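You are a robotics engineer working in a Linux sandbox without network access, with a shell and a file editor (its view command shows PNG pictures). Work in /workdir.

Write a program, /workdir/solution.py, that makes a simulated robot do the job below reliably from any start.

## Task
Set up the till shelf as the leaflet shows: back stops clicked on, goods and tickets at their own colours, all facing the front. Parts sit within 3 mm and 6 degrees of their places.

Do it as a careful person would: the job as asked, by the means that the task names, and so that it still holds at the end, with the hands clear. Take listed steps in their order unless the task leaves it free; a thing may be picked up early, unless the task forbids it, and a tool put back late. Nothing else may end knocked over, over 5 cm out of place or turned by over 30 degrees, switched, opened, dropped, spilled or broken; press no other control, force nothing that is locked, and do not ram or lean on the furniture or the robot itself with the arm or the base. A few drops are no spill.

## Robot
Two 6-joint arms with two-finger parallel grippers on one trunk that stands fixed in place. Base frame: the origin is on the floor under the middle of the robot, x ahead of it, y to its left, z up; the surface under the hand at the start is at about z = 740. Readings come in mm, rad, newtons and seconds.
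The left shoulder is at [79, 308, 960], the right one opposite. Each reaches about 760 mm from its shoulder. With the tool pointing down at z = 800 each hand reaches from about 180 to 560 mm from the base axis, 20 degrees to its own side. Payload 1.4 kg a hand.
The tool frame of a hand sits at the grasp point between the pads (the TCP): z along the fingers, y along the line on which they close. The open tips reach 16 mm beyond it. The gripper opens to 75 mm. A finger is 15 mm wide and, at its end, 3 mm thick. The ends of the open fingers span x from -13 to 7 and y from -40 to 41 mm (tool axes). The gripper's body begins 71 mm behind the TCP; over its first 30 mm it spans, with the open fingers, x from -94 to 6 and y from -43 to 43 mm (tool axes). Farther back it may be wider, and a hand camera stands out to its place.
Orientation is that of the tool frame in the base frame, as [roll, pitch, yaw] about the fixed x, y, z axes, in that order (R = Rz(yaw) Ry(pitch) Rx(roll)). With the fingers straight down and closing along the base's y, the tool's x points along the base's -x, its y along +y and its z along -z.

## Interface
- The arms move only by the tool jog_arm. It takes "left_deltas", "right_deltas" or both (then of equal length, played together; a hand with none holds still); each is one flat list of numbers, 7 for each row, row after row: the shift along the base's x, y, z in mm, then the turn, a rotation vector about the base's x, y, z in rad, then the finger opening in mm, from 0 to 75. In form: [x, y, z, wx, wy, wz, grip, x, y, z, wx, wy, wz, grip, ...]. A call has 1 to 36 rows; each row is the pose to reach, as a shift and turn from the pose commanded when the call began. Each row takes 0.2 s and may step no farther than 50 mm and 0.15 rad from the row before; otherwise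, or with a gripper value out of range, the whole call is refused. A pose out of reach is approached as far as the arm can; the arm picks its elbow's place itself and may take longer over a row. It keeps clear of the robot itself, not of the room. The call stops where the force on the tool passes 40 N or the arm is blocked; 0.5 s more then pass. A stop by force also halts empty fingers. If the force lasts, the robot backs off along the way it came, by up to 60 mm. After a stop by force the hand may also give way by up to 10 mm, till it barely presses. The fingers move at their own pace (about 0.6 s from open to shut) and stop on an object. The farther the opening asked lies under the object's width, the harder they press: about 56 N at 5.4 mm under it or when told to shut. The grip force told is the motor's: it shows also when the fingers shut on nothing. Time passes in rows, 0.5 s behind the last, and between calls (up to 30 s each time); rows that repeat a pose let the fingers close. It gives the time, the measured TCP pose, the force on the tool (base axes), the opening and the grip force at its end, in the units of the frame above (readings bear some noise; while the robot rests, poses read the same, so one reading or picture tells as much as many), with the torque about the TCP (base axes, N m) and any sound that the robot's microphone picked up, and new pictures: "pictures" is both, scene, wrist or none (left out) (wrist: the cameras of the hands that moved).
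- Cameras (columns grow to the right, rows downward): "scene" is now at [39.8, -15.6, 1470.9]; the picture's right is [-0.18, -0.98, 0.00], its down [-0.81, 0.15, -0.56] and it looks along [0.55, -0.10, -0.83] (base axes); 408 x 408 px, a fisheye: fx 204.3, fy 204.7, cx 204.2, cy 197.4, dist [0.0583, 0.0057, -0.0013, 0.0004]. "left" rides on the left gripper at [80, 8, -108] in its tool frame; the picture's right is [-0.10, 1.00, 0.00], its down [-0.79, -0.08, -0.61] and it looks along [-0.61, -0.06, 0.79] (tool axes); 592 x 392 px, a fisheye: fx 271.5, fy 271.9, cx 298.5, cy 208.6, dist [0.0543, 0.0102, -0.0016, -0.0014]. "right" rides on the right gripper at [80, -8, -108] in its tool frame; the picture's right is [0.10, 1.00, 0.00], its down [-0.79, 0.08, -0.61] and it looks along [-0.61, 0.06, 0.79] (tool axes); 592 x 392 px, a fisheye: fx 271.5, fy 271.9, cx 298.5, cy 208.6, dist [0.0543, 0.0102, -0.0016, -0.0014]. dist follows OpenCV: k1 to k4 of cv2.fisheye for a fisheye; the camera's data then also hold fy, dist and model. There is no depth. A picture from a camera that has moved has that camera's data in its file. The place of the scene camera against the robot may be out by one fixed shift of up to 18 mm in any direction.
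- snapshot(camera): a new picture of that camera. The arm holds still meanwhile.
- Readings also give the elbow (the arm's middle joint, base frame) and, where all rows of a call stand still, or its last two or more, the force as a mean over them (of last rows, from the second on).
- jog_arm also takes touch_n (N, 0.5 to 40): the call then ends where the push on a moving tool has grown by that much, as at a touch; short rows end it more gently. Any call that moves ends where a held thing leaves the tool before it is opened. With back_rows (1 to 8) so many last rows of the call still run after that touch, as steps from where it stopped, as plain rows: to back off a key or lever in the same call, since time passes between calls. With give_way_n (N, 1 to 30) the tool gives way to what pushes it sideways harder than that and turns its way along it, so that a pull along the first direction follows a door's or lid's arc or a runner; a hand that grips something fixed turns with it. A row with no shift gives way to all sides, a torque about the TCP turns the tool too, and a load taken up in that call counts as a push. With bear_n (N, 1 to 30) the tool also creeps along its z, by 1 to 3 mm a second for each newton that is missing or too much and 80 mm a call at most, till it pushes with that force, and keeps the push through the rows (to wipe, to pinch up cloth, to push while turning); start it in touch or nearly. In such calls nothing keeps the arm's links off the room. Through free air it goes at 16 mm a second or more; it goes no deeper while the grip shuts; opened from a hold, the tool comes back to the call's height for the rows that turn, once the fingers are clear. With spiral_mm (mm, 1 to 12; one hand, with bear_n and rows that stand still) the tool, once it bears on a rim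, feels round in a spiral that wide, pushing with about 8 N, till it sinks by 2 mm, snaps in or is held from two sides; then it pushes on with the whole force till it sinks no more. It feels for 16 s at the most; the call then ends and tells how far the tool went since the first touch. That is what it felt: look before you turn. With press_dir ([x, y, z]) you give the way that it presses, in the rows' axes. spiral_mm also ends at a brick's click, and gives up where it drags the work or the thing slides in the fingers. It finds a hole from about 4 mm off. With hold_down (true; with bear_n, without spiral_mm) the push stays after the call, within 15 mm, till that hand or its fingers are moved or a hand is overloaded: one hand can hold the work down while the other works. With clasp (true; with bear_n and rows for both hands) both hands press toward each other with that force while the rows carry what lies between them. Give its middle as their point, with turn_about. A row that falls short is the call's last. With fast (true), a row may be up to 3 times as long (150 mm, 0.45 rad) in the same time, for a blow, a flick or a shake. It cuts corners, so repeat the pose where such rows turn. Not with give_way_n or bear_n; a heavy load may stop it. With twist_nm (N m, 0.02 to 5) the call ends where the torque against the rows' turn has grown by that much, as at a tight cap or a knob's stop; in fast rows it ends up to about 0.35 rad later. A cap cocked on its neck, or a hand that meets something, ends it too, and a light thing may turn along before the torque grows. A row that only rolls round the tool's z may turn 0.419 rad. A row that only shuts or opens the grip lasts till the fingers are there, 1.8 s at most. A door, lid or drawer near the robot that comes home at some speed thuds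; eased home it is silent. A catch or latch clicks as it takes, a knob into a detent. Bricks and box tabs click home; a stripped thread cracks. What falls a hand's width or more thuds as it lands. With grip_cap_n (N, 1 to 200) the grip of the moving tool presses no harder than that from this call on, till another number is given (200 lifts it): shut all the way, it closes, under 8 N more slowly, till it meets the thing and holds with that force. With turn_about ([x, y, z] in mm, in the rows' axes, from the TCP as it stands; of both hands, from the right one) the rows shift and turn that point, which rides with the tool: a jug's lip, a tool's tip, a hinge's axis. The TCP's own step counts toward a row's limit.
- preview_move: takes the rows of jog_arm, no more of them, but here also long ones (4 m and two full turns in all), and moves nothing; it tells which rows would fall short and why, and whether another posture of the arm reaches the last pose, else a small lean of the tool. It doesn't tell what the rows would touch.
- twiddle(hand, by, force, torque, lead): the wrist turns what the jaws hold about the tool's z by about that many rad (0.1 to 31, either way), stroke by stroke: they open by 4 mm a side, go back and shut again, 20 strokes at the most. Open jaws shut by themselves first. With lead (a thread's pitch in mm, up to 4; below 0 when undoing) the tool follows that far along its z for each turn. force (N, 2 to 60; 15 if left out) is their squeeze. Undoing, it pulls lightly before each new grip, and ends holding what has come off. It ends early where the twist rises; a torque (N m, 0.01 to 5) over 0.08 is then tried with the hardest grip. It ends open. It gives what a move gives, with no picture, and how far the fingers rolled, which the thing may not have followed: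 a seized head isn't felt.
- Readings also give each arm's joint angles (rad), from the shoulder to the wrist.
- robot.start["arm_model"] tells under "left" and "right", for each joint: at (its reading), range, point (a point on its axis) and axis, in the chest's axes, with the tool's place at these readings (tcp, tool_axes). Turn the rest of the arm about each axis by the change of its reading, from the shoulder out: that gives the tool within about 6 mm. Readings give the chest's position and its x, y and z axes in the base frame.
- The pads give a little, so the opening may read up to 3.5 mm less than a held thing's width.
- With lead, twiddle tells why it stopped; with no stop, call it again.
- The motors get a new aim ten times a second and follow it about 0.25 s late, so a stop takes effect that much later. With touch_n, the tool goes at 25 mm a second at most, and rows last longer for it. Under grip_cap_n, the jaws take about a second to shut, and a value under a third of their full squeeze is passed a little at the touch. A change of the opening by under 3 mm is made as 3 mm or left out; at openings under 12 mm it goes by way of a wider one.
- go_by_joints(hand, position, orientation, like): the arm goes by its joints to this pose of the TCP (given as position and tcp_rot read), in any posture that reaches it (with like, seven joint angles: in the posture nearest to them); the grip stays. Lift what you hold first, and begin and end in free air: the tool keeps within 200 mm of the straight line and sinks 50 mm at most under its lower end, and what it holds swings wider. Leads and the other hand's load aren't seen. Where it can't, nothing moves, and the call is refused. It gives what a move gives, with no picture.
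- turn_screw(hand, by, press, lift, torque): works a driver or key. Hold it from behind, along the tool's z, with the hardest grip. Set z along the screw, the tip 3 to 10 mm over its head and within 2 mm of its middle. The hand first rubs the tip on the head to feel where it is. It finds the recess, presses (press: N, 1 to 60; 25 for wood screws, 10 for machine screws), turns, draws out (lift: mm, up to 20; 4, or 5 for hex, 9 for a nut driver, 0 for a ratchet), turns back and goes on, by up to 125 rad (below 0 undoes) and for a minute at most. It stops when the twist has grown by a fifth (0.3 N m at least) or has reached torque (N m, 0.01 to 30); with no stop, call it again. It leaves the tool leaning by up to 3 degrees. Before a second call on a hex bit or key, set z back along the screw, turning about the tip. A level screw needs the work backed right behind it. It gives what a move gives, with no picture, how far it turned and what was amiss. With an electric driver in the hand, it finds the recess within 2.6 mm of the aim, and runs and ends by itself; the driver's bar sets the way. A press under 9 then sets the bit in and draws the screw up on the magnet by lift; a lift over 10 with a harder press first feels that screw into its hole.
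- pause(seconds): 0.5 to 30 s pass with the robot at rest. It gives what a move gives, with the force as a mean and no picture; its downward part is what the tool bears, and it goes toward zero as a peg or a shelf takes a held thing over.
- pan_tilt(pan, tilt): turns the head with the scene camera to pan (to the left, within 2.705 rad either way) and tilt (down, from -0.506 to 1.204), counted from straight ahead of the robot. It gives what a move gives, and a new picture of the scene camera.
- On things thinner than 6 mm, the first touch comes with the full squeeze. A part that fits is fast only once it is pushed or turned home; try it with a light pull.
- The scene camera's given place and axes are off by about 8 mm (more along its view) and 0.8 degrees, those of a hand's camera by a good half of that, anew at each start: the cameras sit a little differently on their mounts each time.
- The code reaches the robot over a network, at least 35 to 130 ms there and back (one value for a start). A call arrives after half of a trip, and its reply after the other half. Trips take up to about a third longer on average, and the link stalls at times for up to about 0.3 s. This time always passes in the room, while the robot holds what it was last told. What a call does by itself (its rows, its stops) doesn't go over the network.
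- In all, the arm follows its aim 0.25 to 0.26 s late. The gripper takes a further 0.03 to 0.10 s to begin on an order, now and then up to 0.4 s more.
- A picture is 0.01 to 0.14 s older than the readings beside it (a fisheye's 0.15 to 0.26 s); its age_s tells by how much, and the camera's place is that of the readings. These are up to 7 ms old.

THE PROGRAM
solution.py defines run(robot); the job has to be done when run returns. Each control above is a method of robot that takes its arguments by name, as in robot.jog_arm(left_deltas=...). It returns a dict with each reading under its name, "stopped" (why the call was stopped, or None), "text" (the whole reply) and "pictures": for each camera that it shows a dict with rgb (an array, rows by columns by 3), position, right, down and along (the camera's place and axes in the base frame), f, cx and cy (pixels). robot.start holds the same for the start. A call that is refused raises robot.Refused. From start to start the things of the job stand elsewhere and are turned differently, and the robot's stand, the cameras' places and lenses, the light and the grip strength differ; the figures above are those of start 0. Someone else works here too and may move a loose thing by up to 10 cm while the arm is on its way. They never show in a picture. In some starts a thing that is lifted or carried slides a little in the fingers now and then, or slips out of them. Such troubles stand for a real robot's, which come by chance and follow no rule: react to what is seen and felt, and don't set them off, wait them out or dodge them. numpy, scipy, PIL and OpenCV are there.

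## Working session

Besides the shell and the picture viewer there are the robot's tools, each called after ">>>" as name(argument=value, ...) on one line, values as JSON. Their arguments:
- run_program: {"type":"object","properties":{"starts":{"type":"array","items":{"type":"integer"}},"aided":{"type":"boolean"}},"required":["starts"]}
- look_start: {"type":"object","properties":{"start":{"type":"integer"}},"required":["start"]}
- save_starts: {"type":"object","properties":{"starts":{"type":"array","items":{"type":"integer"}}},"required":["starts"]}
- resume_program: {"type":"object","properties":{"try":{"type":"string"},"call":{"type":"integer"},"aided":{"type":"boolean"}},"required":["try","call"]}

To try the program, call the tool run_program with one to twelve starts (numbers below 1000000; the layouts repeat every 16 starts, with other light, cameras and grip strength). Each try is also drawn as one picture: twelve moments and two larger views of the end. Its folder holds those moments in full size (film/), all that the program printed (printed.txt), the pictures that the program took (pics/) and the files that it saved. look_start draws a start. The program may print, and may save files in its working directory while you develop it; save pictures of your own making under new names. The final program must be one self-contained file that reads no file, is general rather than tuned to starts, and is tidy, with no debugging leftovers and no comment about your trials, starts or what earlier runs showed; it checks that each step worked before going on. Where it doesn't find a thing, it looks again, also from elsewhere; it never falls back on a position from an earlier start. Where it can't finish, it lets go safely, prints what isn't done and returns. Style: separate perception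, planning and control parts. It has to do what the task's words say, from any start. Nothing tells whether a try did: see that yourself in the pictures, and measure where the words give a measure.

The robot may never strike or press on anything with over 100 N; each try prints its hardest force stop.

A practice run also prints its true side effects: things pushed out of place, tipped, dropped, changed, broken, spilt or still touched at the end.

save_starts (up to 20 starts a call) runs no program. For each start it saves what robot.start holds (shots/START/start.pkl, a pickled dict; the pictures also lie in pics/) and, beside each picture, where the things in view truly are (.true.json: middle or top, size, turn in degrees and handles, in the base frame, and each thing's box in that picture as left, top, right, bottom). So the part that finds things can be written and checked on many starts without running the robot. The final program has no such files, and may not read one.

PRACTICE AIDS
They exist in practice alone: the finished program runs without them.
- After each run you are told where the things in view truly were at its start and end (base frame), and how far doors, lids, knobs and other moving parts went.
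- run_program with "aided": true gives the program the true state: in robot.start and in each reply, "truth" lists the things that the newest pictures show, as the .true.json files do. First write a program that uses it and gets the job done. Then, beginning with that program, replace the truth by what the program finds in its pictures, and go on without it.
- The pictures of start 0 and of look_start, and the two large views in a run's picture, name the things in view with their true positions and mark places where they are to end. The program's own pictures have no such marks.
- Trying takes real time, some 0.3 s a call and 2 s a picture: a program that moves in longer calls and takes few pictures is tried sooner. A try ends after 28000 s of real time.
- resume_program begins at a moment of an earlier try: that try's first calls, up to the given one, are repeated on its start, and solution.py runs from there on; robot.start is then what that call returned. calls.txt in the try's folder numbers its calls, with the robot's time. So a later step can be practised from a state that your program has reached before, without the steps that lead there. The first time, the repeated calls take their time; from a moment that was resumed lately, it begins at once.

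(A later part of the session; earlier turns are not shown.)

View /workdir/tmp/a.png

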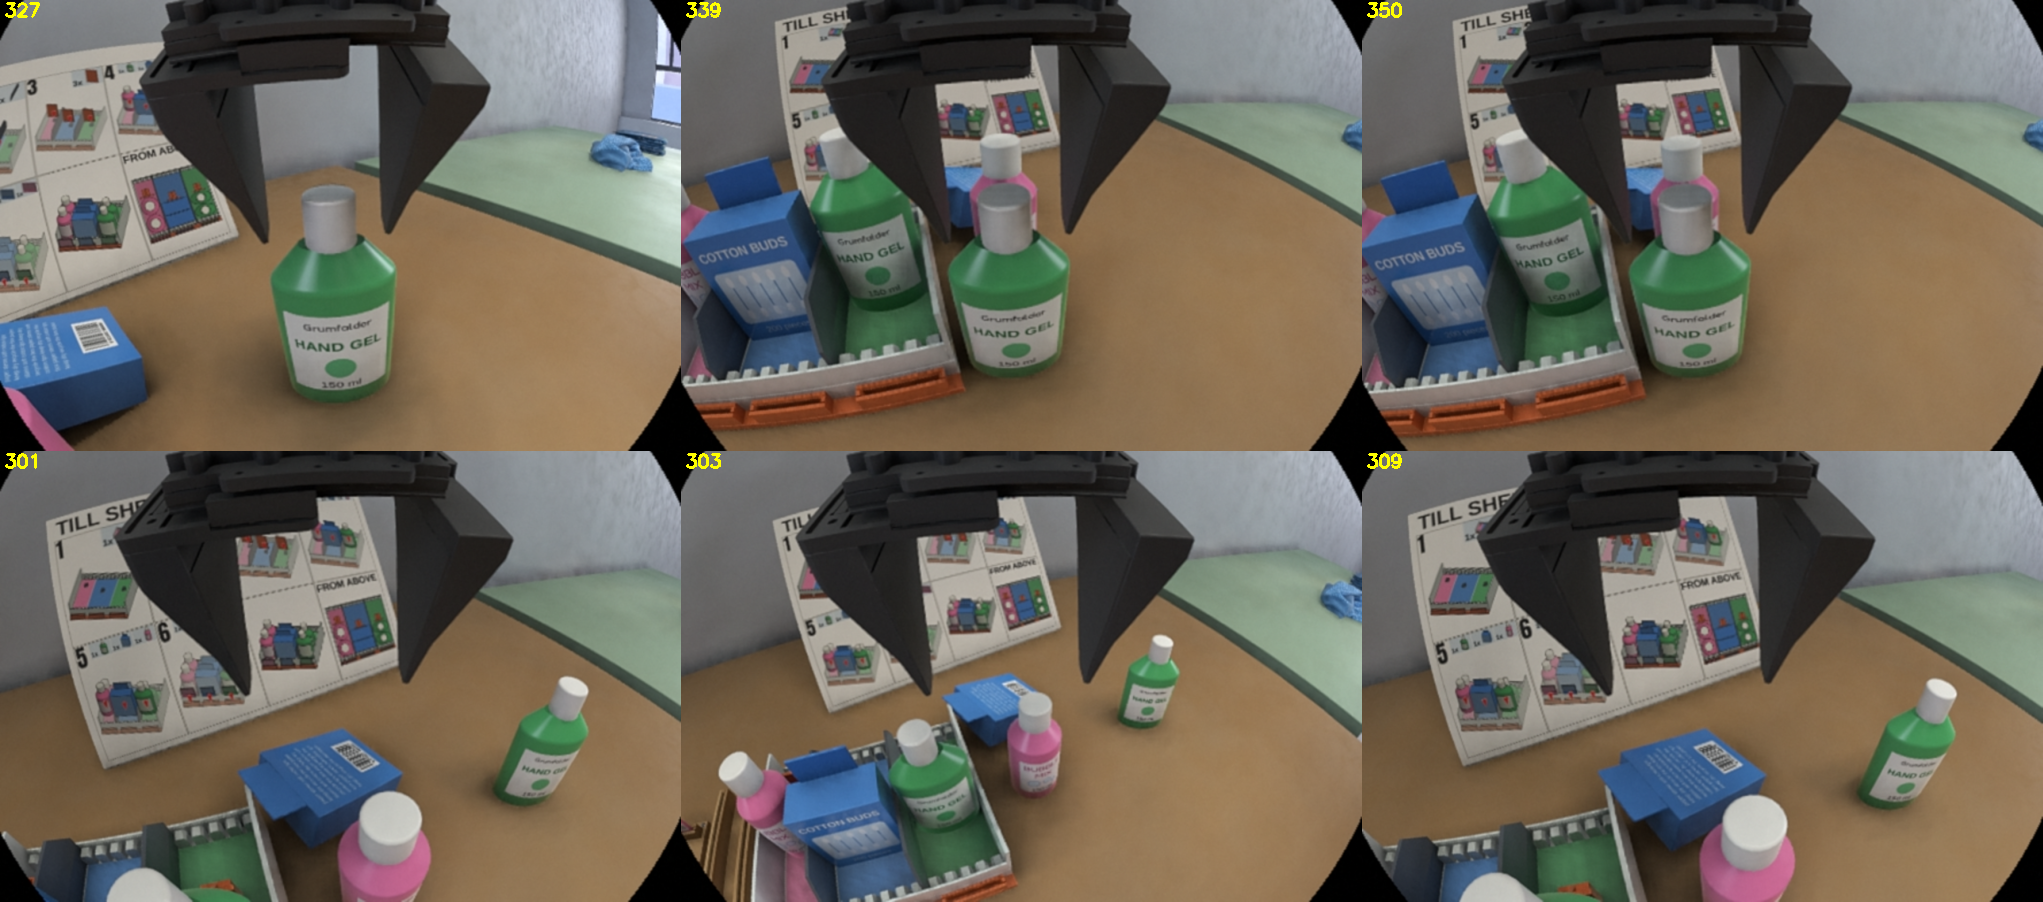

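```bash
cd /workdir && cp -r src tmp/src_ctx9 && wc -l src/*.py && cat src/a_geometry.py src/b_models.py src/b_models2.py
```

```text
  174 src/a_geometry.py
   95 src/b_models.py
  136 src/b_models2.py
  173 src/c_vision.py
  222 src/c_vision2.py
  164 src/c_vision3.py
  104 src/d_kinematics.py
  238 src/e_planning.py
  256 src/f_control.py
  381 src/g_job.py
 1943 total
"""Sets up the till shelf: dividers, back stops, two rows of goods, price tickets.

Units are mm, rad, N and s. A pose is a 4 x 4 matrix. The parts of this file are
geometry, models of the things, perception, planning, control and the job itself.
"""
import functools
import itertools
import re

import cv2
import numpy as np
from scipy.spatial import ConvexHull
from scipy.spatial.transform import Rotation

DEG = np.pi / 180
UP = np.array([0.0, 0.0, 1.0])


# ======================================================================================
# Geometry
# ======================================================================================

def turn(vector):
    return Rotation.from_rotvec(np.asarray(vector, float)).as_matrix()


def turn_vector(matrix):
    return Rotation.from_matrix(matrix[:3, :3]).as_rotvec()


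def pose(position=(0, 0, 0), rotation=None):
    result = np.eye(4)
    result[:3, 3] = position
    if rotation is not None:
        result[:3, :3] = rotation
    return result


def upright(x, y, z, yaw=0.0):
    return pose((x, y, z), turn((0, 0, yaw)))


def inverse(frame):
    return pose(-frame[:3, :3].T @ frame[:3, 3], frame[:3, :3].T)


def apply(frame, points):
    return np.asarray(points, float) @ frame[:3, :3].T + frame[:3, 3]


def shifted(frame, shift):
    return pose(frame[:3, 3] + shift, frame[:3, :3])


def nudged(frame, twist):
    """The frame shifted by twist[:3] and turned about its origin by twist[3:], in outer axes."""
    return pose(frame[:3, 3] + twist[:3], turn(twist[3:]) @ frame[:3, :3])


def difference(frame, reference):
    """The twist that nudges the reference onto the frame."""
    return np.r_[frame[:3, 3] - reference[:3, 3], turn_vector(frame[:3, :3] @ reference[:3, :3].T)]


def distance_between(frame, reference):
    """The way from one pose to another in mm, where a turn counts as its arc at 300 mm."""
    twist = difference(frame, reference)
    return max(norm(twist[:3]), 300 * norm(twist[3:]))


def yaw_of(frame):
    return np.arctan2(frame[1, 0] - frame[0, 1], frame[0, 0] + frame[1, 1])


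def lean_of(frame):
    return np.arccos(np.clip(frame[2, 2], -1, 1))


def norm(vector):
    return float(np.linalg.norm(vector))


def unit(vectors):
    return vectors / np.maximum(np.linalg.norm(vectors, axis=-1, keepdims=True), 1e-12)


class Solid:
    """A convex solid of one colour. Its outline is used for fitting if it is traced."""

    def __init__(self, points, colour, traced=True):
        self.points, self.colour, self.traced = np.asarray(points, float), colour, traced
        hull = ConvexHull(self.points)
        scaled = hull.equations * [1, 1, 1, 0.02]
        face = np.argmax(np.abs(scaled[:, None] - scaled[None]).max(2) < 1e-4, 1)
        firsts, face = np.unique(face, return_inverse=True)
        self.normals, self.offsets = hull.equations[firsts, :3], hull.equations[firsts, 3]
        self.edges = np.array([(*np.delete(hull.simplices[i], k), face[i], face[j])
                               for i, row in enumerate(hull.neighbors) for k, j in enumerate(row)
                               if face[i] < face[j]])
        self.low, self.high = self.points.min(0), self.points.max(0)


class Model:
    """A rigid thing made of convex solids."""

    def __init__(self, solids):
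        self.solids = solids
        self.low = np.array([s.low for s in solids])
        self.high = np.array([s.high for s in solids])
        self.colours = np.array([s.colour for s in solids])
        self.points = np.vstack([s.points for s in solids])
        self.normals = np.vstack([s.normals for s in solids])
        self.offsets = np.concatenate([s.offsets for s in solids])
        first_point = np.cumsum([0] + [len(s.points) for s in solids])
        self.first_face = np.cumsum([0] + [len(s.offsets) for s in solids])
        self.edges = np.vstack([np.c_[s.edges[:, :2] + first_point[i], s.edges[:, 2:] + self.first_face[i],
                                      np.full(len(s.edges), i)] for i, s in enumerate(solids)])
        self.edges = self.edges[np.array([s.traced for s in solids])[self.edges[:, 4]]]
        self.sharp = np.sum(self.normals[self.edges[:, 2]] * self.normals[self.edges[:, 3]], 1) < np.cos(35 * DEG)
        self.centre = (self.low.min(0) + self.high.max(0)) / 2
        self.radius = np.linalg.norm(self.points - self.centre, axis=1).max()

    def cast(self, origin, rays):
        """For each ray from the origin: how far it runs, and the solid that it meets."""
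        depth, solid = np.full(len(rays), np.inf), np.full(len(rays), -1)
        to_centre = self.centre - origin
        near = np.flatnonzero(to_centre @ to_centre - np.maximum(rays @ to_centre, 0) ** 2 < self.radius ** 2)
        if not len(near):
            return depth, solid
        slope = (1 / np.where(np.abs(rays[near]) < 1e-9, 1e-9, rays[near])).astype(np.float32).T[:, None, :]
        a = (self.low - 0.01 - origin).astype(np.float32).T[:, :, None] * slope
        b = (self.high + 0.01 - origin).astype(np.float32).T[:, :, None] * slope
        boxed = np.maximum(np.minimum(a, b).max(0), 0) < np.maximum(a, b).min(0)
        for i in np.flatnonzero(boxed.any(1)):
            chosen, body = near[boxed[i]], self.solids[i]
            rate = rays[chosen] @ body.normals.T
            reach = -(body.normals @ origin + body.offsets) / np.where(np.abs(rate) < 1e-12, 1e-12, rate)
            entry = np.where(rate < 0, reach, -np.inf).max(1)
            hit = (entry > 0) & (entry < np.where(rate >= 0, reach, np.inf).min(1)) & (entry < depth[chosen])
            depth[chosen[hit]], solid[chosen[hit]] = entry[hit], i
        return depth, solid

    def distance(self, points):
        """How far each point is from the model; below zero inside it."""
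        outside = np.maximum(np.maximum(self.low[:, None] - points, points - self.high[:, None]), 0)
        by_planes = np.maximum.reduceat(points @ self.normals.T + self.offsets, self.first_face[:-1], axis=1).T
        by_boxes = np.linalg.norm(outside, axis=2)
        return np.where(by_planes > 0, np.maximum(by_planes, by_boxes), by_planes).min(0)


def skin(model, spacing=7.0):
    """Points along all edges of a model, as balls without a radius."""
    points = np.vstack([np.linspace(a, b, int(norm(b - a) / spacing) + 2)
                        for solid in model.solids for a, b in solid.points[solid.edges[:, :2]]])
    points = points[np.unique(np.rint(1.5 * points / spacing), axis=0, return_index=True)[1]]
    return np.c_[points, np.zeros(len(points))]


def grid(*axes):
    return np.stack(np.meshgrid(*axes, indexing='ij'), -1).reshape(-1, len(axes))


def block(x, y, z):
    return list(itertools.product(x, y, z))


def ring(half_x, half_y, z, count=28):
    angles = np.arange(count) * 2 * np.pi / count
    return list(np.c_[half_x * np.cos(angles), half_y * np.sin(angles), np.full(count, z)])


def front_arc(half_x, half_y, half_angle, heights, count=11):
    angles = np.linspace(-half_angle, half_angle, count)
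    return [(-half_x * np.cos(a), half_y * np.sin(a), z) for z in heights for a in angles]
# ======================================================================================
# Models of the things. Each has its origin under its middle and its front toward -x.
# ======================================================================================

WHITE, DARK, PINK, BLUE, GREEN, ORANGE, WOOD, SLATE, PALE = range(9)
UNKNOWN, MASKED = -1, -2
COLOUR_NAMES = {PINK: 'pink', BLUE: 'blue', GREEN: 'green'}

DESK_Z = 740.0
FLOOR_Z = 23.8
COMB_X, COMB_TOP_Z = 74.8, 37.7
LIP_X, LIP_TOP_Z = 84.4, 41.9
WALL_Y, WALL_TOP_Z = 103.3, 68.8
POCKET_X, POCKET_FLOOR_Z, POCKET_TOP_Z = -92.3, 8.0, 19.9
PEG_HEIGHT = 10.0
LANE_Y = {PINK: 76.9, BLUE: 7.0, GREEN: -69.9}
PEG_X = {PINK: 41.8, BLUE: 13.8, GREEN: 17.7}
DIVIDER_Y, DIVIDER_HEIGHT = (49.0, -35.0), 55.0
RACK_Z = 8.0
DIVIDER_RACK_Y = (157.0, 203.0)
TICKET_RACK_X, TICKET_RACK_Y = (-75.0, -15.0, 45.0), 275.0
STOP_FRONT_X, STOP_SOCKET_X = -11.4, 1.3


def shelf_model():
    solids = [Solid(block((-86.7, 86.7), (-106.6, 106.6), (2.3, FLOOR_Z)), WHITE),
              Solid(block((-97.9, -86.7), (-106.6, 106.6), (2.3, POCKET_FLOOR_Z)), ORANGE)]
    for side in (-1, 1):
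        comb = (side * COMB_X, side * LIP_X)
        solids += [Solid(block((-86.7, 86.7), (side * WALL_Y, side * 106.6), (FLOOR_Z, WALL_TOP_Z)), WHITE),
                   Solid(block((side * LIP_X, side * 86.7), (-WALL_Y, WALL_Y), (FLOOR_Z, LIP_TOP_Z)), WHITE)]
        solids += [Solid(block(comb, (y - 5.15, y + 5.15), (FLOOR_Z, 33.5))
                         + block(comb, (y - 3.4, y + 3.4), (COMB_TOP_Z,)), WHITE) for y in 14.0 * np.arange(-7, 8)]
    for colour, stripe in ((PINK, (49.5, 102.3)), (BLUE, (-33.2, 46.9)), (GREEN, (-102.3, -35.8))):
        x, y = PEG_X[colour], LANE_Y[colour]
        solids += [Solid(block((-COMB_X, COMB_X), stripe, (FLOOR_Z - 1, FLOOR_Z + 0.1)), colour),
                   Solid(block((x - 6, x + 6), (y - 6, y + 6), (FLOOR_Z, FLOOR_Z + PEG_HEIGHT)), SLATE)]
        for side in (-1, 1):
            outer, length = POCKET_X + side * 5.6, (y - 28, y + 28)
            solids += [Solid(block((outer, POCKET_X + side * 2.0), length, (POCKET_FLOOR_Z, 17.5))
                             + block((outer, POCKET_X + side * 4.4), length, (POCKET_TOP_Z,)), ORANGE),
                       Solid(block((POCKET_X - 4.4, POCKET_X + 4.4), (y + side * 24.5, y + side * 28),
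                                   (POCKET_FLOOR_Z, 17.5))
                             + block((POCKET_X - 4.4, POCKET_X + 4.4), (y + side * 26.9, y + side * 28),
                                     (POCKET_TOP_Z - 0.05,)), ORANGE)]
    return Model(solids)


def racks_model():
    """The two wooden racks beside the shelf, in the shelf's frame."""
    shapes = [block((-95, 95), (141, 219), (0, RACK_Z)), block((-95, 58), (242, 308), (0, RACK_Z))]
    shapes += [block((-89.5, 89.5), (y - 7, y + 7), (RACK_Z, 28)) for y in DIVIDER_RACK_Y]
    shapes += [block((x - 7, x + 7), (244, 306), (RACK_Z, 19)) for x in TICKET_RACK_X]
    return Model([Solid(shape, WOOD, traced=False) for shape in shapes])


def ticket_model(colour):
    return Model([Solid(block((-1.5, 1.5), (-23.9, 23.9), (0.4, 41.7)), colour),
                  Solid(block((-1.6, -1.4), (-21.1, 21.1), (14.1, 28.4)), PALE)])


def bottle_model(colour, body, neck, cap, label):
    """Body and neck are (half depth, half width, top), the cap (radius, top), the label its two heights."""
    return Model([Solid(ring(*body[:2], 0) + ring(*body) + ring(*neck), colour),
                  Solid(ring(cap[0], cap[0], neck[2]) + ring(cap[0], *cap), PALE),
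                  Solid(front_arc(body[0] + 0.3, body[1] + 0.3, 54.5 * DEG, label), PALE)])


def finger_shapes(opening, padding=0.0):
    """The two fingers in the tool's frame, each as a tip and a root."""
    shapes = []
    for side in (-1, 1):
        tip, kink, root = (block((x0 - padding, x1 + padding),
                                 (side * (opening / 2 - padding), side * (opening / 2 + thick + padding)), (z,))
                           for x0, x1, thick, z in ((-5.4, 6.8, 2.74, 16 + padding), (-25.5, 6.8, 7.43, -10.8),
                                                    (-56.7, 7.3, 26.6, -58)))
        root[1] = (root[1][0], side * (opening / 2 + 12 + padding), -58)
        shapes += [tip + kink, kink + root]
    return shapes


SHELF, RACKS = shelf_model(), racks_model()
DIVIDER = Model([Solid(block((-83, 83), (-1.5, 1.5), (0, 28.5))
                       + block((-65.3, 65.3), (-1.5, 1.5), (DIVIDER_HEIGHT,)), SLATE)])
BACK_STOP = Model([Solid(block((STOP_FRONT_X, -8.6), (-19.95, 19.95), (0, 67.7)), ORANGE),
                   Solid(block((-8.6, 11.2), (-10, 10), (0, 29.7)), ORANGE),
                   Solid(block((-8.6, 10.6), (-1.3, 1.3), (29.7,)) + block((-8.6,), (-1.3, 1.3), (51.4,)), ORANGE)])
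GOODS = {
    PINK: bottle_model(PINK, (25.05, 25.05, 81.2), (13.9, 13.9, 97.6), (14.0, 121.6), (17.2, 67.6)),
    BLUE: Model([Solid(block((-17.95, 17.95), (-37.7, 37.7), (0, 91.3)), BLUE),
                 Solid(block((16.35, 17.95), (-24.7, 24.7), (91.3, 117.5)), BLUE),
                 Solid(block((-18.05, -17), (-30.5, 30.5), (17.4, 64.2)), PALE)]),
    GREEN: bottle_model(GREEN, (19.0, 31.4, 84.4), (11.9, 15.25, 102.0), (12.1, 124.6), (15.3, 72.0)),
}
TICKETS = {colour: ticket_model(colour) for colour in LANE_Y}
# ======================================================================================
# The leaflet: what goes where, in which order, and how each part is handled
# ======================================================================================

SHIFT_ALLOWED, TURN_ALLOWED = 2.6, 4.5 * DEG
# How far the place of a thing may be off: x, y, z, roll, pitch, yaw.
SPREAD_GUESSED = np.array([8, 8, 0.05, 0.01 * DEG, 0.01 * DEG, 20 * DEG])
SPREAD_STANDING = np.array([2.5, 2.5, 0.05, 0.01 * DEG, 0.01 * DEG, 4 * DEG])
SPREAD_RACKED = np.array([1.0, 1.0, 0.2, 1.0 * DEG, 0.8 * DEG, 0.7 * DEG])
SPREAD_SHELVED = np.array([1.3, 1.3, 0.1, 0.1 * DEG, 0.1 * DEG, 2 * DEG])
SPREAD_SLOTTED = np.array([0.8, 0.4, 0.1, 4 * DEG, 0.1 * DEG, 0.3 * DEG])
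SPREAD_POCKETED = np.array([0.25, 0.5, 0.1, 0.3 * DEG, 6 * DEG, 0.7 * DEG])
SPREAD_ADRIFT = np.array([1.5, 1.5, 1.5, 1.5 * DEG, 2 * DEG, 2.5 * DEG])
SPREAD_HELD = np.array([0.9, 0.4, 0.8, 0.6 * DEG, 2.0 * DEG, 0.8 * DEG])
SPREAD_SLIPPED = np.array([3.0, 0.4, 3.0, 0.6 * DEG, 5 * DEG, 1.0 * DEG])


class Kind:
    """A kind of part. The fingers close along its y, with a point of their pads at the point where it is held.
    The openings are those for taking it and for letting it go. In its place it has some play, and may lean."""

    def __init__(self, name, model, hold, width, openings, squeeze, weight, yaws=(0,), tilts=(10, 86),
                 pad=(0.7, 0, 8), play=SPREAD_SHELVED, lean=3.0):
        self.name, self.model, self.skin = name, model, skin(model)
        self.hold, self.pad = np.array(hold, float), np.array(pad, float)
        self.width, (self.opening, self.release), self.squeeze = width, openings, squeeze
        self.weight, self.yaws, self.tilts = weight, np.array(yaws) * DEG, np.arange(*tilts, 5) * DEG
        self.play, self.lean, self.stands = play, lean * DEG, play is SPREAD_SHELVED


CAP_YAWS = (0, -12, 12, -24, 24, -36, 36)
DIVIDER_KIND = Kind('divider', DIVIDER, (-22, 0, 41), 3.0, (26, 18), 200, 0.25, play=SPREAD_SLOTTED, lean=8)
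STOP_KIND = Kind('back stop', BACK_STOP, (-10, 0, 62), 39.8, (62, 44), 200, 0.15)
GOODS_KINDS = {
    BLUE: Kind('blue box', GOODS[BLUE], (17.1, 0, 108), 49.8, (72, 62), 22, 0.3),
    GREEN: Kind('green bottle', GOODS[GREEN], (0, 0, 115), 23.9, (54, 40), 45, 1.0, CAP_YAWS),
    PINK: Kind('pink bottle', GOODS[PINK], (0, 0, 111), 28.1, (58, 44), 45, 1.0, CAP_YAWS),
}
TICKET_KINDS = {colour: Kind(COLOUR_NAMES[colour] + ' ticket', TICKETS[colour], (2.3, 0, 28), 48.0, (57, 66), 35, 0.0,
                             tilts=(38, 54), pad=(-5.4, 0, 16), play=SPREAD_POCKETED, lean=2.4)
                for colour in (BLUE, GREEN, PINK)}


class Gate:
    """A narrow spot on a part's way down: its offset from the place, the leeway in x, y, roll, pitch and yaw,
    and how far the part has to sink to be through. With no depth, the gate is the floor."""

    def __init__(self, offset, leeway, depth=None):
        self.offset, self.depth = np.array(offset, float), depth
        self.leeway = np.array(leeway) * [1, 1, DEG, DEG, DEG]

    def left(self, kind, offset):
        """How far a part with this offset has yet to sink till all of its foot is through, or touches the floor."""
        slant = np.abs(offset[[4, 3]] * kind.model.high[0, :2]).max()
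        if self.depth is None:
            return offset[2] - min(slant, 1.0) - 1.0
        return offset[2] + slant - self.offset[2] + self.depth


class Goal:
    """A place for a part, with the offset from which it is lowered through its gates, and the push and the roll
    with which it is seated."""

    def __init__(self, name, kind, place, hover, gates, push=3.0, roll=0.0, clicks=False):
        self.name, self.kind, self.place, self.hover = name, kind, place, np.array(hover, float)
        self.gates, self.push, self.clicks = gates, push, clicks
        self.seat = place @ pose((0, 0, -0.5 if push else 0), turn((roll, 0, 0)))
        self.part, self.done, self.viewpoint = None, False, None

    def at(self, offset):
        return self.place @ pose(offset)

    def offset_of(self, part):
        """The twist by which a part's foot is off, in the goal's axes."""
        return difference(inverse(self.place) @ part.place, pose())

    def met_by(self, part):
        offset = self.offset_of(part)
        return norm(offset[:3]) < SHIFT_ALLOWED and norm(offset[3:5]) < part.kind.lean and abs(offset[5]) < TURN_ALLOWED

    def settled(self, part):
        """Where a part that is let go here comes to rest."""
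        offset = self.offset_of(part) * part.kind.stands
        return self.place @ upright(offset[0], offset[1], 0, offset[5])


def goods_goal(shelf, colour, row):
    """Two goods share the room between the back stop and the comb evenly."""
    kind, depth = GOODS_KINDS[colour], 2 * GOODS[colour].high[0, 0]
    back = PEG_X[colour] - STOP_SOCKET_X + STOP_FRONT_X
    gap = (back + COMB_X - 2 * depth) / 3
    x = back - gap - depth / 2 - (row == 'front') * (gap + depth)
    outward = {PINK: 1, BLUE: 0, GREEN: -1}[colour]
    leeway = (2.5, 1.5, 1.2, 2, 2.5) if outward else (2.5, 0.9, 1.2, 2, 1.5)
    gates = [Gate((-5, 5 * outward, DIVIDER_HEIGHT), leeway, 2)]
    if outward:
        gates.append(Gate((-4, -0.7 * outward, WALL_TOP_Z - FLOOR_Z), (2.5, 0.8, 1.2, 2, 2.5), 2))
    if row == 'front':
        gates.append(Gate((1.1, 0, COMB_TOP_Z - FLOOR_Z), (0.9, 2, 1.5, 1, 1.5), 2.5))
    gates.append(Gate((0, 0, 0), (3.0 if row == 'front' else 0.9, 1.1, 1.5, 1.6, 2.5)))
    return Goal(f'{row} {kind.name}', kind, shelf @ pose((x, LANE_Y[colour], FLOOR_Z)), (-16, 7 * outward, 76), gates)


def leaflet(shelf):
    """The leaflet's steps, each as a list of goals. The dividers have play in their slots, and are let go
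    leaning outward so that they leave the middle lane open."""
    dividers = [Goal(f'{side} divider', DIVIDER_KIND, shelf @ pose((0, y, FLOOR_Z)), (0, 0, 34),
                     [Gate((0, 0, LIP_TOP_Z - FLOOR_Z), (0.7, 0.8, 1.8, 1.6, 0.5), 1.5)], 4.0, roll * DEG)
                for side, y, roll in (('right', DIVIDER_Y[1], 2.5), ('left', DIVIDER_Y[0], -2.5))]
    stops = [Goal(f'back stop of the {COLOUR_NAMES[colour]} lane', STOP_KIND,
                  shelf @ pose((PEG_X[colour] - STOP_SOCKET_X, LANE_Y[colour], FLOOR_Z)), (0, 0, 68),
                  [Gate((0, 0, PEG_HEIGHT), (0.6, 0.6, 1.2, 1.2, 1.5), 1.3)], clicks=True)
             for colour in (GREEN, BLUE, PINK)]
    rear, front = ([goods_goal(shelf, colour, row) for colour in GOODS_KINDS] for row in ('rear', 'front'))
    tickets = [Goal(kind.name, kind, shelf @ pose((POCKET_X, LANE_Y[colour], POCKET_FLOOR_Z)), (-8, 0, 28),
                    [Gate((-0.5, 0, POCKET_TOP_Z - POCKET_FLOOR_Z), (0.9, 0.8, 1.4, 2, 1.4), 3.5)], 0.0)
               for colour, kind in TICKET_KINDS.items()]
    return [dividers, stops, rear, front, tickets]


def mouth(goal, dividers):
    """How far to the side of a goal the middle between the dividers' upper edges is."""
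    return np.mean([apply(inverse(goal.place) @ divider.place, DIVIDER_HEIGHT * UP)[1] for divider in dividers])


def resting_goal(kind, x, y, yaw):
    """A spot on the desk where a part is set down to be taken anew."""
    return Goal('desk', kind, upright(x, y, DESK_Z, yaw), (0, 0, 22),
                [Gate((0, 0, 0), (6, 6, 2, 2, 6))], 2.0)


def rack_goal(kind, slot):
    """A slot of a rack, where a part is put back."""
    gate = (Gate((0, 0, 20), (1, 0.8, 1.8, 1.6, 0.7), 4) if kind is DIVIDER_KIND
            else Gate((0, 0, 11), (0.9, 0.8, 1.4, 2, 1.4), 3.5))
    return Goal('rack', kind, slot, (0, 0, 34), [gate], 0.0)
```

```bash
cd /workdir && cat src/c_vision.py src/c_vision2.py
```

```text
# ======================================================================================
# Perception: pictures, outlines and pose fitting
# ======================================================================================

# Each colour is a line in the plane (log R/G, log B/G), from dull to rich, and a range of
# log brightness against the desk's. Slate takes on the tint of its surroundings and overlaps the
# others. So does pale, which stands for white in any light and goes by the lack of hue alone.
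HUES = {
    WHITE: ((-0.04, 0.0), (0.03, 0.02), (-0.45, 3.0)),
    DARK: ((-0.05, 0.06), (0.03, -0.02), (-4.0, -0.6)),
    PINK: ((0.33, 0.16), (0.85, 0.40), (-1.2, 3.0)),
    BLUE: ((-0.33, 0.27), (-1.10, 0.70), (-1.3, 3.0)),
    GREEN: ((-0.40, -0.27), (-0.95, -0.70), (-1.3, 3.0)),
    ORANGE: ((0.50, -0.38), (1.15, -0.75), (-1.3, 3.0)),
    WOOD: ((0.17, -0.27), (0.29, -0.45), (-1.2, 3.0)),
    SLATE: ((0.05, -0.04), (-0.28, 0.28), (-4.0, -0.1)),
}
DESK_HUE = np.array([0.21, -0.33])


class Picture:
    """A fisheye picture with, for each pixel, the chance that it shows each colour."""

    def __init__(self, data):
        self.rgb = np.asarray(data['rgb'], np.uint8)
        self.focal = np.array([data['f'], data.get('fy', data['f'])], float)
        self.centre = np.array([data['cx'], data['cy']], float)
        self.bend = np.asarray(data.get('dist', np.zeros(4)), float)
        u, _, v = np.linalg.svd(np.c_[data['right'], data['down'], data['along']])
        self.reported = pose(data['position'], u @ v)
        self.size = np.array(self.rgb.shape[1::-1])
        self.smooth = cv2.GaussianBlur(self.rgb.astype(np.float32), (0, 0), 0.7)
        self._classify()

    def _classify(self):
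        logs = np.log(self.smooth + 6)
        light = logs.mean(2)
        hue = np.dstack([logs[..., 0] - logs[..., 1], logs[..., 2] - logs[..., 1]])
        desk = (np.abs(hue - DESK_HUE).max(2) < 0.13) & (light > 4.1)
        self.level = 4.8
        if desk.sum() > 1500:
            hue -= np.clip(0.7 * (np.median(hue[desk], 0) - DESK_HUE), -0.07, 0.07).astype(np.float32)
            self.level = float(np.percentile(light[desk], 65))
        light -= self.level
        costs = []
        for colour in range(len(HUES)):
            dull, rich, (darkest, lightest) = (np.array(v, np.float32) for v in HUES[colour])
            line, red, blue = rich - dull, hue[..., 0] - dull[0], hue[..., 1] - dull[1]
            along = np.clip((red * line[0] + blue * line[1]) / (line @ line), 0, 1)
            costs.append(((red - along * line[0]) ** 2 + (blue - along * line[1]) ** 2) / 0.09 ** 2
                         + (np.maximum(darkest - light, 0) + np.maximum(light - lightest, 0)) ** 2 / 0.12 ** 2)
        costs = np.array(costs)
        weights = np.exp(-0.5 * np.clip(costs - costs[:SLATE].min(0), 0, 40))
        pale = 1 / (1 + np.sum(hue ** 2, 2) ** 2 / 0.3 ** 4)
        self.chance = np.concatenate([weights[:SLATE] / weights[:SLATE].sum(0), [weights[SLATE], pale]])

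    def _spread(self, angle):
        square = angle * angle
        return 1 + square * (self.bend[0] + square * (self.bend[1] + square * (self.bend[2] + square * self.bend[3])))

    def project(self, points):
        """Pixels of points that are given in the camera's frame."""
        side = np.hypot(points[..., 0], points[..., 1]) + 1e-9
        angle = np.minimum(np.arctan2(side, points[..., 2]), 1.7)
        return points[..., :2] * (angle * self._spread(angle) / side)[..., None] * self.focal + self.centre

    def rays(self, pixels):
        flat = (np.asarray(pixels, float) - self.centre) / self.focal
        side = np.linalg.norm(flat, axis=-1) + 1e-12
        angle = side
        for _ in range(7):
            angle = side / self._spread(angle)
        return np.concatenate([flat * (np.sin(angle) / side)[..., None], np.cos(angle)[..., None]], -1)

    def shows(self, pixels, margin=3):
        return (np.all((pixels > margin) & (pixels < self.size - 1 - margin), -1)
                & (np.linalg.norm((pixels - self.centre) / self.focal, axis=-1) < 1.10))

    def chance_at(self, pixels, colours):
        columns, rows = np.moveaxis(np.clip(np.rint(pixels).astype(int), 0, self.size - 1), -1, 0)
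        return self.chance[colours, rows, columns]


def cast(things, camera, rays):
    """For rays in the camera's frame: the depth, and the thing, solid and colour that each meets."""
    depth, colour = np.full(len(rays), np.inf), np.full(len(rays), UNKNOWN)
    owner, solid = np.full(len(rays), -1), np.full(len(rays), -1)
    for i, (model, place) in enumerate(things):
        view = inverse(place) @ camera
        new_depth, new_solid = model.cast(view[:3, 3], rays @ view[:3, :3].T)
        nearer = new_depth < depth
        depth[nearer], owner[nearer], solid[nearer] = new_depth[nearer], i, new_solid[nearer]
        colour[nearer] = model.colours[new_solid[nearer]]
    return depth, owner, solid, colour


class Outline:
    """Points on the visible edges of one of the things, with the colours to both their sides."""

    def __init__(self, picture, camera, things, index, spacing=3.5):
        model, place = things[index]
        view = inverse(camera) @ place
        facing = (model.normals @ inverse(view)[:3, 3] + model.offsets > 0)[model.edges[:, 2:4]]
        edges = model.edges[(facing.sum(1) == 1) | (facing.all(1) & model.sharp)]
        ends = model.points[edges[:, :2]]
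        ends_seen = picture.project(apply(view, ends))
        lengths = np.minimum(np.linalg.norm(ends_seen[:, 0] - ends_seen[:, 1], axis=1), 400)
        counts = np.diff(np.rint(np.r_[0, np.cumsum(lengths)] / spacing)).astype(int)
        which = np.repeat(np.arange(len(edges)), counts)
        share = (np.arange(len(which)) - np.repeat(np.cumsum(counts) - counts, counts) + 0.5) / counts[which]
        self.edge, self.share, self.crowd = edges[which], share, counts[which]
        self.tangent = unit(ends[which, 1] - ends[which, 0])
        self.points = ends[which, 0] + share[:, None] * (ends[which, 1] - ends[which, 0])
        self.keep(picture.shows(picture.project(apply(view, self.points)), 4))

        pixels, normals = self.seen(picture, view)
        probes = pixels + normals * np.array([-1.8, -0.4, 0.4, 1.8])[:, None, None]
        depth, owner, solid, colour = (v.reshape(4, -1) for v in
                                       cast(things, camera, picture.rays(probes.reshape(-1, 2))))
        own = (owner[1:3] == index) & (solid[1:3] == self.edge[:, 4])
        unhidden = np.all(own | (depth[1:3] > np.linalg.norm(apply(view, self.points), axis=1) - 4), 0)
        self.before, self.behind = colour[1], colour[2]
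        flush = (self.before == self.behind) & ~own.all(0)
        alike = np.isin(colour[1:3], (WHITE, SLATE, PALE)).all(0) & (colour[1:3] == PALE).any(0)
        self.behind = np.where(alike, self.before, self.behind)
        self.clean = (colour[0] == colour[1]) & (colour[2] == colour[3])
        self.keep(own.any(0) & unhidden & ~flush & (colour != MASKED).all(0))

    def keep(self, chosen):
        for name, values in vars(self).items():
            setattr(self, name, values[chosen])

    def seen(self, picture, view):
        pixels = picture.project(apply(view, self.points))
        along = unit(picture.project(apply(view, self.points + 0.3 * self.tangent)) - pixels)
        return pixels, along[:, ::-1] * [1, -1]

    def agreement(self, picture, pixels, normals, gap=2.0):
        """How well the colours to both sides of the pixels fit, from -1 to 1."""
        score = 0
        for mine, other, side in ((self.before, self.behind, -1), (self.behind, self.before, 1)):
            colours = np.maximum(mine, 0)
            contrast = (picture.chance_at(pixels + side * gap * normals, colours)
                        - picture.chance_at(pixels - side * gap * normals, colours))
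            score = score + contrast * np.where(mine < 0, 0, np.where(other < 0, 1, 0.5))
        return score

    def match(self, picture, view, reach):
        """The normals, the pixels where the picture has these edges, and the trust in each."""
        pixels, normals = self.seen(picture, view)
        steps = np.arange(-reach - 1.5, reach + 1.51, 0.5)
        line = pixels + steps[:, None, None] * normals
        along = normals[:, ::-1] * [1, -1]
        tones = sum(cv2.remap(picture.smooth, (line + side * along).astype(np.float32), None, cv2.INTER_LINEAR,
                              borderMode=cv2.BORDER_REPLICATE) for side in (-1, 0, 1)) / 3
        slope = np.linalg.norm(tones[4:] - tones[:-4], axis=2) / np.exp(picture.level)
        steps, line = steps[3:-3], line[3:-3]
        lower, middle, upper = slope[:-2], slope[1:-1], slope[2:]
        crease = self.before == self.behind
        fitting = np.where(crease, 0.3 * (reach <= 2.5), np.maximum(self.agreement(picture, line, normals), 0))
        trust = fitting * np.clip((middle - 0.04) / 0.12, 0, 1) * ((middle >= lower) & (middle > upper))
        best = np.argmax(trust * np.exp(-0.5 * (steps[:, None] / reach) ** 2) * (0.5 + np.minimum(middle, 0.5)), 0)
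        at = (best, np.arange(len(best)))
        fine = 0.25 * (upper[at] - lower[at]) / np.maximum(2 * middle[at] - upper[at] - lower[at], 1e-6)
        found = pixels + (steps[best] + np.clip(fine, -0.25, 0.25))[:, None] * normals
        return normals, found, trust[at] * np.where(self.clean, 1, 0.5)


def pixel_rates(picture, points, normals):
    """How far a pixel moves along its normal for each mm that its point moves, in camera axes."""
    pixels = picture.project(points)
    return pixels, np.stack([np.sum((picture.project(points + 0.05 * axis) - pixels) * normals, 1) / 0.05
                             for axis in np.eye(3)], 1)
DESK_AREA = np.array([[240.0, -620.0], [800.0, 800.0]])
SUPPORT_NEEDED, POINTS_NEEDED = 0.4, 22


class Thing:
    """A model at a place. A fit may take it from its anchor, or else from its last place, by its spread
    about its pivot. A thing that is fixed has no spread."""

    def __init__(self, name, model, place, spread=None):
        self.name, self.model, self.place, self.spread = name, model, place, spread
        self.anchor, self.pivot = None, pose()


class View:
    """Fits a camera and things to one picture. Riders are things that move with the camera."""

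    def __init__(self, picture, camera, doubt, things, riders=(), fitted=None):
        self.picture, self.camera, self.riders = picture, camera, list(riders)
        self.things, self.fitted = list(things) + self.riders, fitted
        self.expected, self.doubt, self.doubt_left = camera, doubt, doubt
        self.support, self.count = {}, {}

    def scene(self):
        return [(thing.model, thing.place) for thing in self.things]

    def outline(self, thing, spacing=3.5):
        return Outline(self.picture, self.camera, self.scene(), self.things.index(thing), spacing)

    def colour_fit(self, thing):
        """How well the colours of the thing's faces fit the picture, from 0 to 1."""
        corners = self.picture.project(apply(inverse(self.camera) @ thing.place, thing.model.points))
        pixels = grid(*np.linspace(corners.min(0), corners.max(0), 22).T)
        pixels = pixels[self.picture.shows(pixels)]
        _, owner, _, colour = cast(self.scene(), self.camera, self.picture.rays(pixels))
        own = owner == self.things.index(thing)
        return self.picture.chance_at(pixels[own], colour[own]).sum() / (own.sum() + 3)

    def coloured_outline(self, thing, spacing):
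        outline = self.outline(thing, spacing)
        outline.keep(outline.before != outline.behind)
        return outline

    def traced(self):
        return [thing for thing in self.fitted or self.things if len(thing.model.edges)]

    def shows(self, thing):
        return self.count.get(thing, 0) >= POINTS_NEEDED and self.support[thing] >= SUPPORT_NEEDED

    def lacks(self, thing):
        return self.count.get(thing, 0) >= POINTS_NEEDED and self.support[thing] < SUPPORT_NEEDED

    def move_camera(self, camera):
        for rider in self.riders:
            rider.place = camera @ inverse(self.camera) @ rider.place
            if rider.anchor is not None:
                rider.anchor = camera @ inverse(self.camera) @ rider.anchor
        self.camera = camera

    def steer(self, reach):
        """Turns the camera by the shift of the picture, up to reach pixels, that fits best."""
        steps = np.arange(-reach, reach + 1, 3.0)
        shifts, scores, seen = grid(steps, steps), 0, [np.empty((0, 2))]
        for thing in self.traced():
            if thing not in self.riders:
                outline = self.coloured_outline(thing, 7)
                pixels, normals = outline.seen(self.picture, inverse(self.camera) @ thing.place)
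                scores = scores + outline.agreement(self.picture, pixels + shifts[:, None], normals, 3.5).sum(1)
                seen.append(pixels)
        pixels = np.vstack(seen)
        if len(pixels) > 10:
            shift = shifts[np.argmax(scores * (1 - 0.15 * np.sum(shifts ** 2, 1) / reach ** 2))]
            correction = Rotation.align_vectors(self.picture.rays(pixels), self.picture.rays(pixels + shift))[0]
            self.move_camera(self.camera @ pose(rotation=correction.as_matrix()))

    def try_places(self, thing, places, shifts):
        """Puts the thing at the best of these places, each with each shift, and gives its outline's score."""
        to_camera, results = inverse(self.camera), []
        pixel = norm(apply(places[0], thing.model.centre) - self.camera[:3, 3]) / self.picture.focal[0]
        gaps = {max(1.5, gap / pixel) for gap in (1.2, 3.5)}
        for thing.place in places:
            outline = self.coloured_outline(thing, 2 if pixel > 2 else 4)
            _, normals = outline.seen(self.picture, to_camera @ thing.place)
            pixels = self.picture.project(apply(to_camera, apply(thing.place, outline.points) + shifts[:, None]))
            scores = sum(outline.agreement(self.picture, pixels, normals, gap).sum(1) for gap in gaps)
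            score = scores.max() / len(gaps) / (len(normals) + 12)
            thing.place = shifted(thing.place, shifts[scores.argmax()])
            results.append((score + self.colour_fit(thing), score, thing.place))
        _, score, thing.place = max(results, key=lambda result: result[0])
        return score

    def try_standing(self, thing, spot, radius, yaws):
        steps = np.linspace(-radius, radius, 11)
        return self.try_places(thing, [upright(*spot, DESK_Z, yaw) for yaw in yaws], grid(steps, steps, [0]))

    def place_roughly(self, thing, radius, yaws):
        """Moves a standing thing to the best fit near its place, if there is a fair one."""
        place = thing.place
        if self.try_standing(thing, place[:2, 3], radius, yaws) < 0.3:
            thing.place = place

    def likely_spots(self, thing, count=4):
        """Free spots on the desk where the picture has the thing's colour."""
        spots = grid(*(np.arange(low, high, 8.0) for low, high in DESK_AREA.T))
        for other in self.things:
            if other is not thing and other not in self.riders:
                inside = apply(inverse(other.place), np.c_[spots, np.full(len(spots), DESK_Z + 10)])
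                near = np.flatnonzero(np.linalg.norm(inside - other.model.centre, axis=1) < other.model.radius + 20)
                spots = np.delete(spots, near[other.model.distance(inside[near]) < 14], 0)
        half = thing.model.high[0] - thing.model.low[0]
        core = grid([-0.2 * half[0], 0.2 * half[0]], [-0.22 * half[1], 0.22 * half[1]],
                    np.linspace(0.1, 0.92, 5) * half[2])
        pixels = self.picture.project(apply(inverse(self.camera), np.c_[spots, np.full(len(spots), DESK_Z)][:, None]
                                            + core))
        inside = self.picture.shows(pixels, 0)
        own, white = ((self.picture.chance_at(pixels, colour) * inside).mean(1)
                      for colour in (thing.model.colours[0], PALE))
        scores = own + 0.7 * np.minimum(white, own) * (PALE in thing.model.colours)
        found = []
        while len(found) < count and scores.max() > 0.25:
            found.append(spots[scores.argmax()])
            scores[np.linalg.norm(spots - found[-1], axis=1) < 35] = 0
        return found

    def find_standing(self, thing, yaws, near=None):
        """Searches the desk, or its part near a point, for a thing, and gives the score."""
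        best, best_place = 0.0, thing.place
        for spot in self.likely_spots(thing):
            if near is None or norm(spot - near[:2]) < 160:
                score = self.try_standing(thing, spot, 20, yaws)
                if score > best:
                    best, best_place = score, thing.place
        thing.place = best_place
        return best

    def refine(self, reaches):
        """Fits the camera and all places at once. What the picture does not bear out stays where it was."""
        frame = lambda thing: self.camera if thing in self.riders else np.eye(4)
        before = {thing: inverse(frame(thing)) @ thing.place for thing in self.traced()}
        for index, reach in enumerate(reaches):
            if index in (0, len(reaches) // 2):
                outlines = {thing: self.outline(thing) for thing in before}
                outlines = {thing: outline for thing, outline in outlines.items() if len(outline.points) > 3}
            matches = {thing: outline.match(self.picture, inverse(self.camera) @ thing.place, reach)
                       for thing, outline in outlines.items()}
            for _ in range(2):
                priors = {thing: frame(thing) @ before[thing] if thing.anchor is None else thing.anchor
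                          for thing in outlines}
                misses = self._step(outlines, matches, priors, max(0.5, reach / 3))
        self.support, self.count = {}, {}
        for thing, outline in outlines.items():
            coloured = (outline.before != outline.behind) & outline.clean
            self.count[thing] = int(coloured.sum())
            self.support[thing] = float(np.sum((np.abs(misses[thing]) < 1) * np.minimum(2 * matches[thing][2], 1)
                                               * coloured) / max(coloured.sum(), 1))
            if not self.shows(thing):
                thing.place = frame(thing) @ before[thing]

    def _step(self, outlines, matches, priors, softness):
        free = [thing for thing in outlines if thing.spread is not None]
        columns = {thing: np.arange(6) + 6 * (i + 1) for i, thing in enumerate(free)}
        normal, pull, misses = np.zeros((6 * len(free) + 6,) * 2), np.zeros(6 * len(free) + 6), {}
        normal[:6, :6] = np.linalg.inv(self.doubt)
        pull[:6] = normal[:6, :6] @ difference(self.expected, self.camera)
        for thing in free:
            axes = np.kron(np.eye(2), thing.place[:3, :3] if thing in self.riders else np.eye(3))
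            firmness = axes / thing.spread ** 2 @ axes.T
            normal[np.ix_(columns[thing], columns[thing])] = firmness
            pull[columns[thing]] = firmness @ difference(priors[thing] @ thing.pivot, thing.place @ thing.pivot)
        for thing, outline in outlines.items():
            normals, found, trust = matches[thing]
            points = apply(thing.place, outline.points)
            pixels, rates = pixel_rates(self.picture, apply(inverse(self.camera), points), normals)
            rates = rates @ self.camera[:3, :3].T
            misses[thing] = np.sum((found - pixels) * normals, 1)
            weights = trust / (1 + (misses[thing] / softness) ** 2) / (1 + outline.crowd / 15) / softness
            slopes = -np.c_[rates, np.cross(points - self.camera[:3, 3], rates)] * (thing not in self.riders)
            used = np.arange(6)
            if thing in columns:
                slopes = np.c_[slopes, rates, np.cross(points - (thing.place @ thing.pivot)[:3, 3], rates)]
                used = np.r_[used, columns[thing]]
            normal[np.ix_(used, used)] += slopes.T @ (slopes * weights[:, None])
            pull[used] += slopes.T @ (weights * misses[thing])
        covariance = np.linalg.inv(normal)
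        change = covariance @ pull
        for thing in free:
            thing.place = nudged(thing.place @ thing.pivot, change[columns[thing]]) @ inverse(thing.pivot)
        self.move_camera(nudged(self.camera, change[:6]))
        self.doubt_left = covariance[:6, :6]
        return misses


def find_shelf(picture):
    """The rough place of the shelf, by its three stripes, and how well they fit."""
    points = np.vstack([grid(np.linspace(-62, 62, 5), [y - 16, y + 16], [FLOOR_Z]) for y in LANE_Y.values()])
    colours = np.repeat(list(LANE_Y), 10)
    spots = grid(*(np.arange(low, high, 8.0) for low, high in DESK_AREA.T), [DESK_Z])
    best, best_place = 0.0, None
    for yaw in np.arange(-40, 41, 10) * DEG:
        seen = apply(inverse(picture.reported), spots[:, None] + points @ turn((0, 0, yaw)).T)
        scores = picture.chance_at(picture.project(seen), colours).mean(1)
        if scores.max() > best:
            best, best_place = scores.max(), upright(*spots[scores > scores.max() - 0.04].mean(0), yaw)
    return best_place, best


def nominal_mount(side):
    """The hand camera's pose in the tool's frame, and its doubt."""
    sign = 1 if side == 'left' else -1
    u, _, v = np.linalg.svd(np.c_[[-0.10 * sign, 1, 0], [-0.79, -0.08 * sign, -0.61], [-0.61, -0.06 * sign, 0.79]])
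    doubt = np.eye(6) * (0.45 * DEG) ** 2
    doubt[:3, :3] = u @ v @ np.diag([3.0, 3.0, 7.0]) ** 2 @ (u @ v).T
    return pose((80, 8 * sign, -108), u @ v), doubt


def measure_mount(picture, side, opening):
    """The hand camera's true pose in the tool's frame, from the outlines of the fingers."""
    fingers = Thing('fingers', Model([Solid(shape, DARK) for shape in finger_shapes(opening)]), pose())
    body = Thing('hand', Model([Solid(block((-94, 12), (-75, 75), (-110, -50)), MASKED, traced=False)]), pose())
    view = View(picture, *nominal_mount(side), [fingers, body])
    view.refine((22, 16, 12, 8))
    view.refine((6, 4, 3, 2, 1.5, 1.5))
    return view.camera
```

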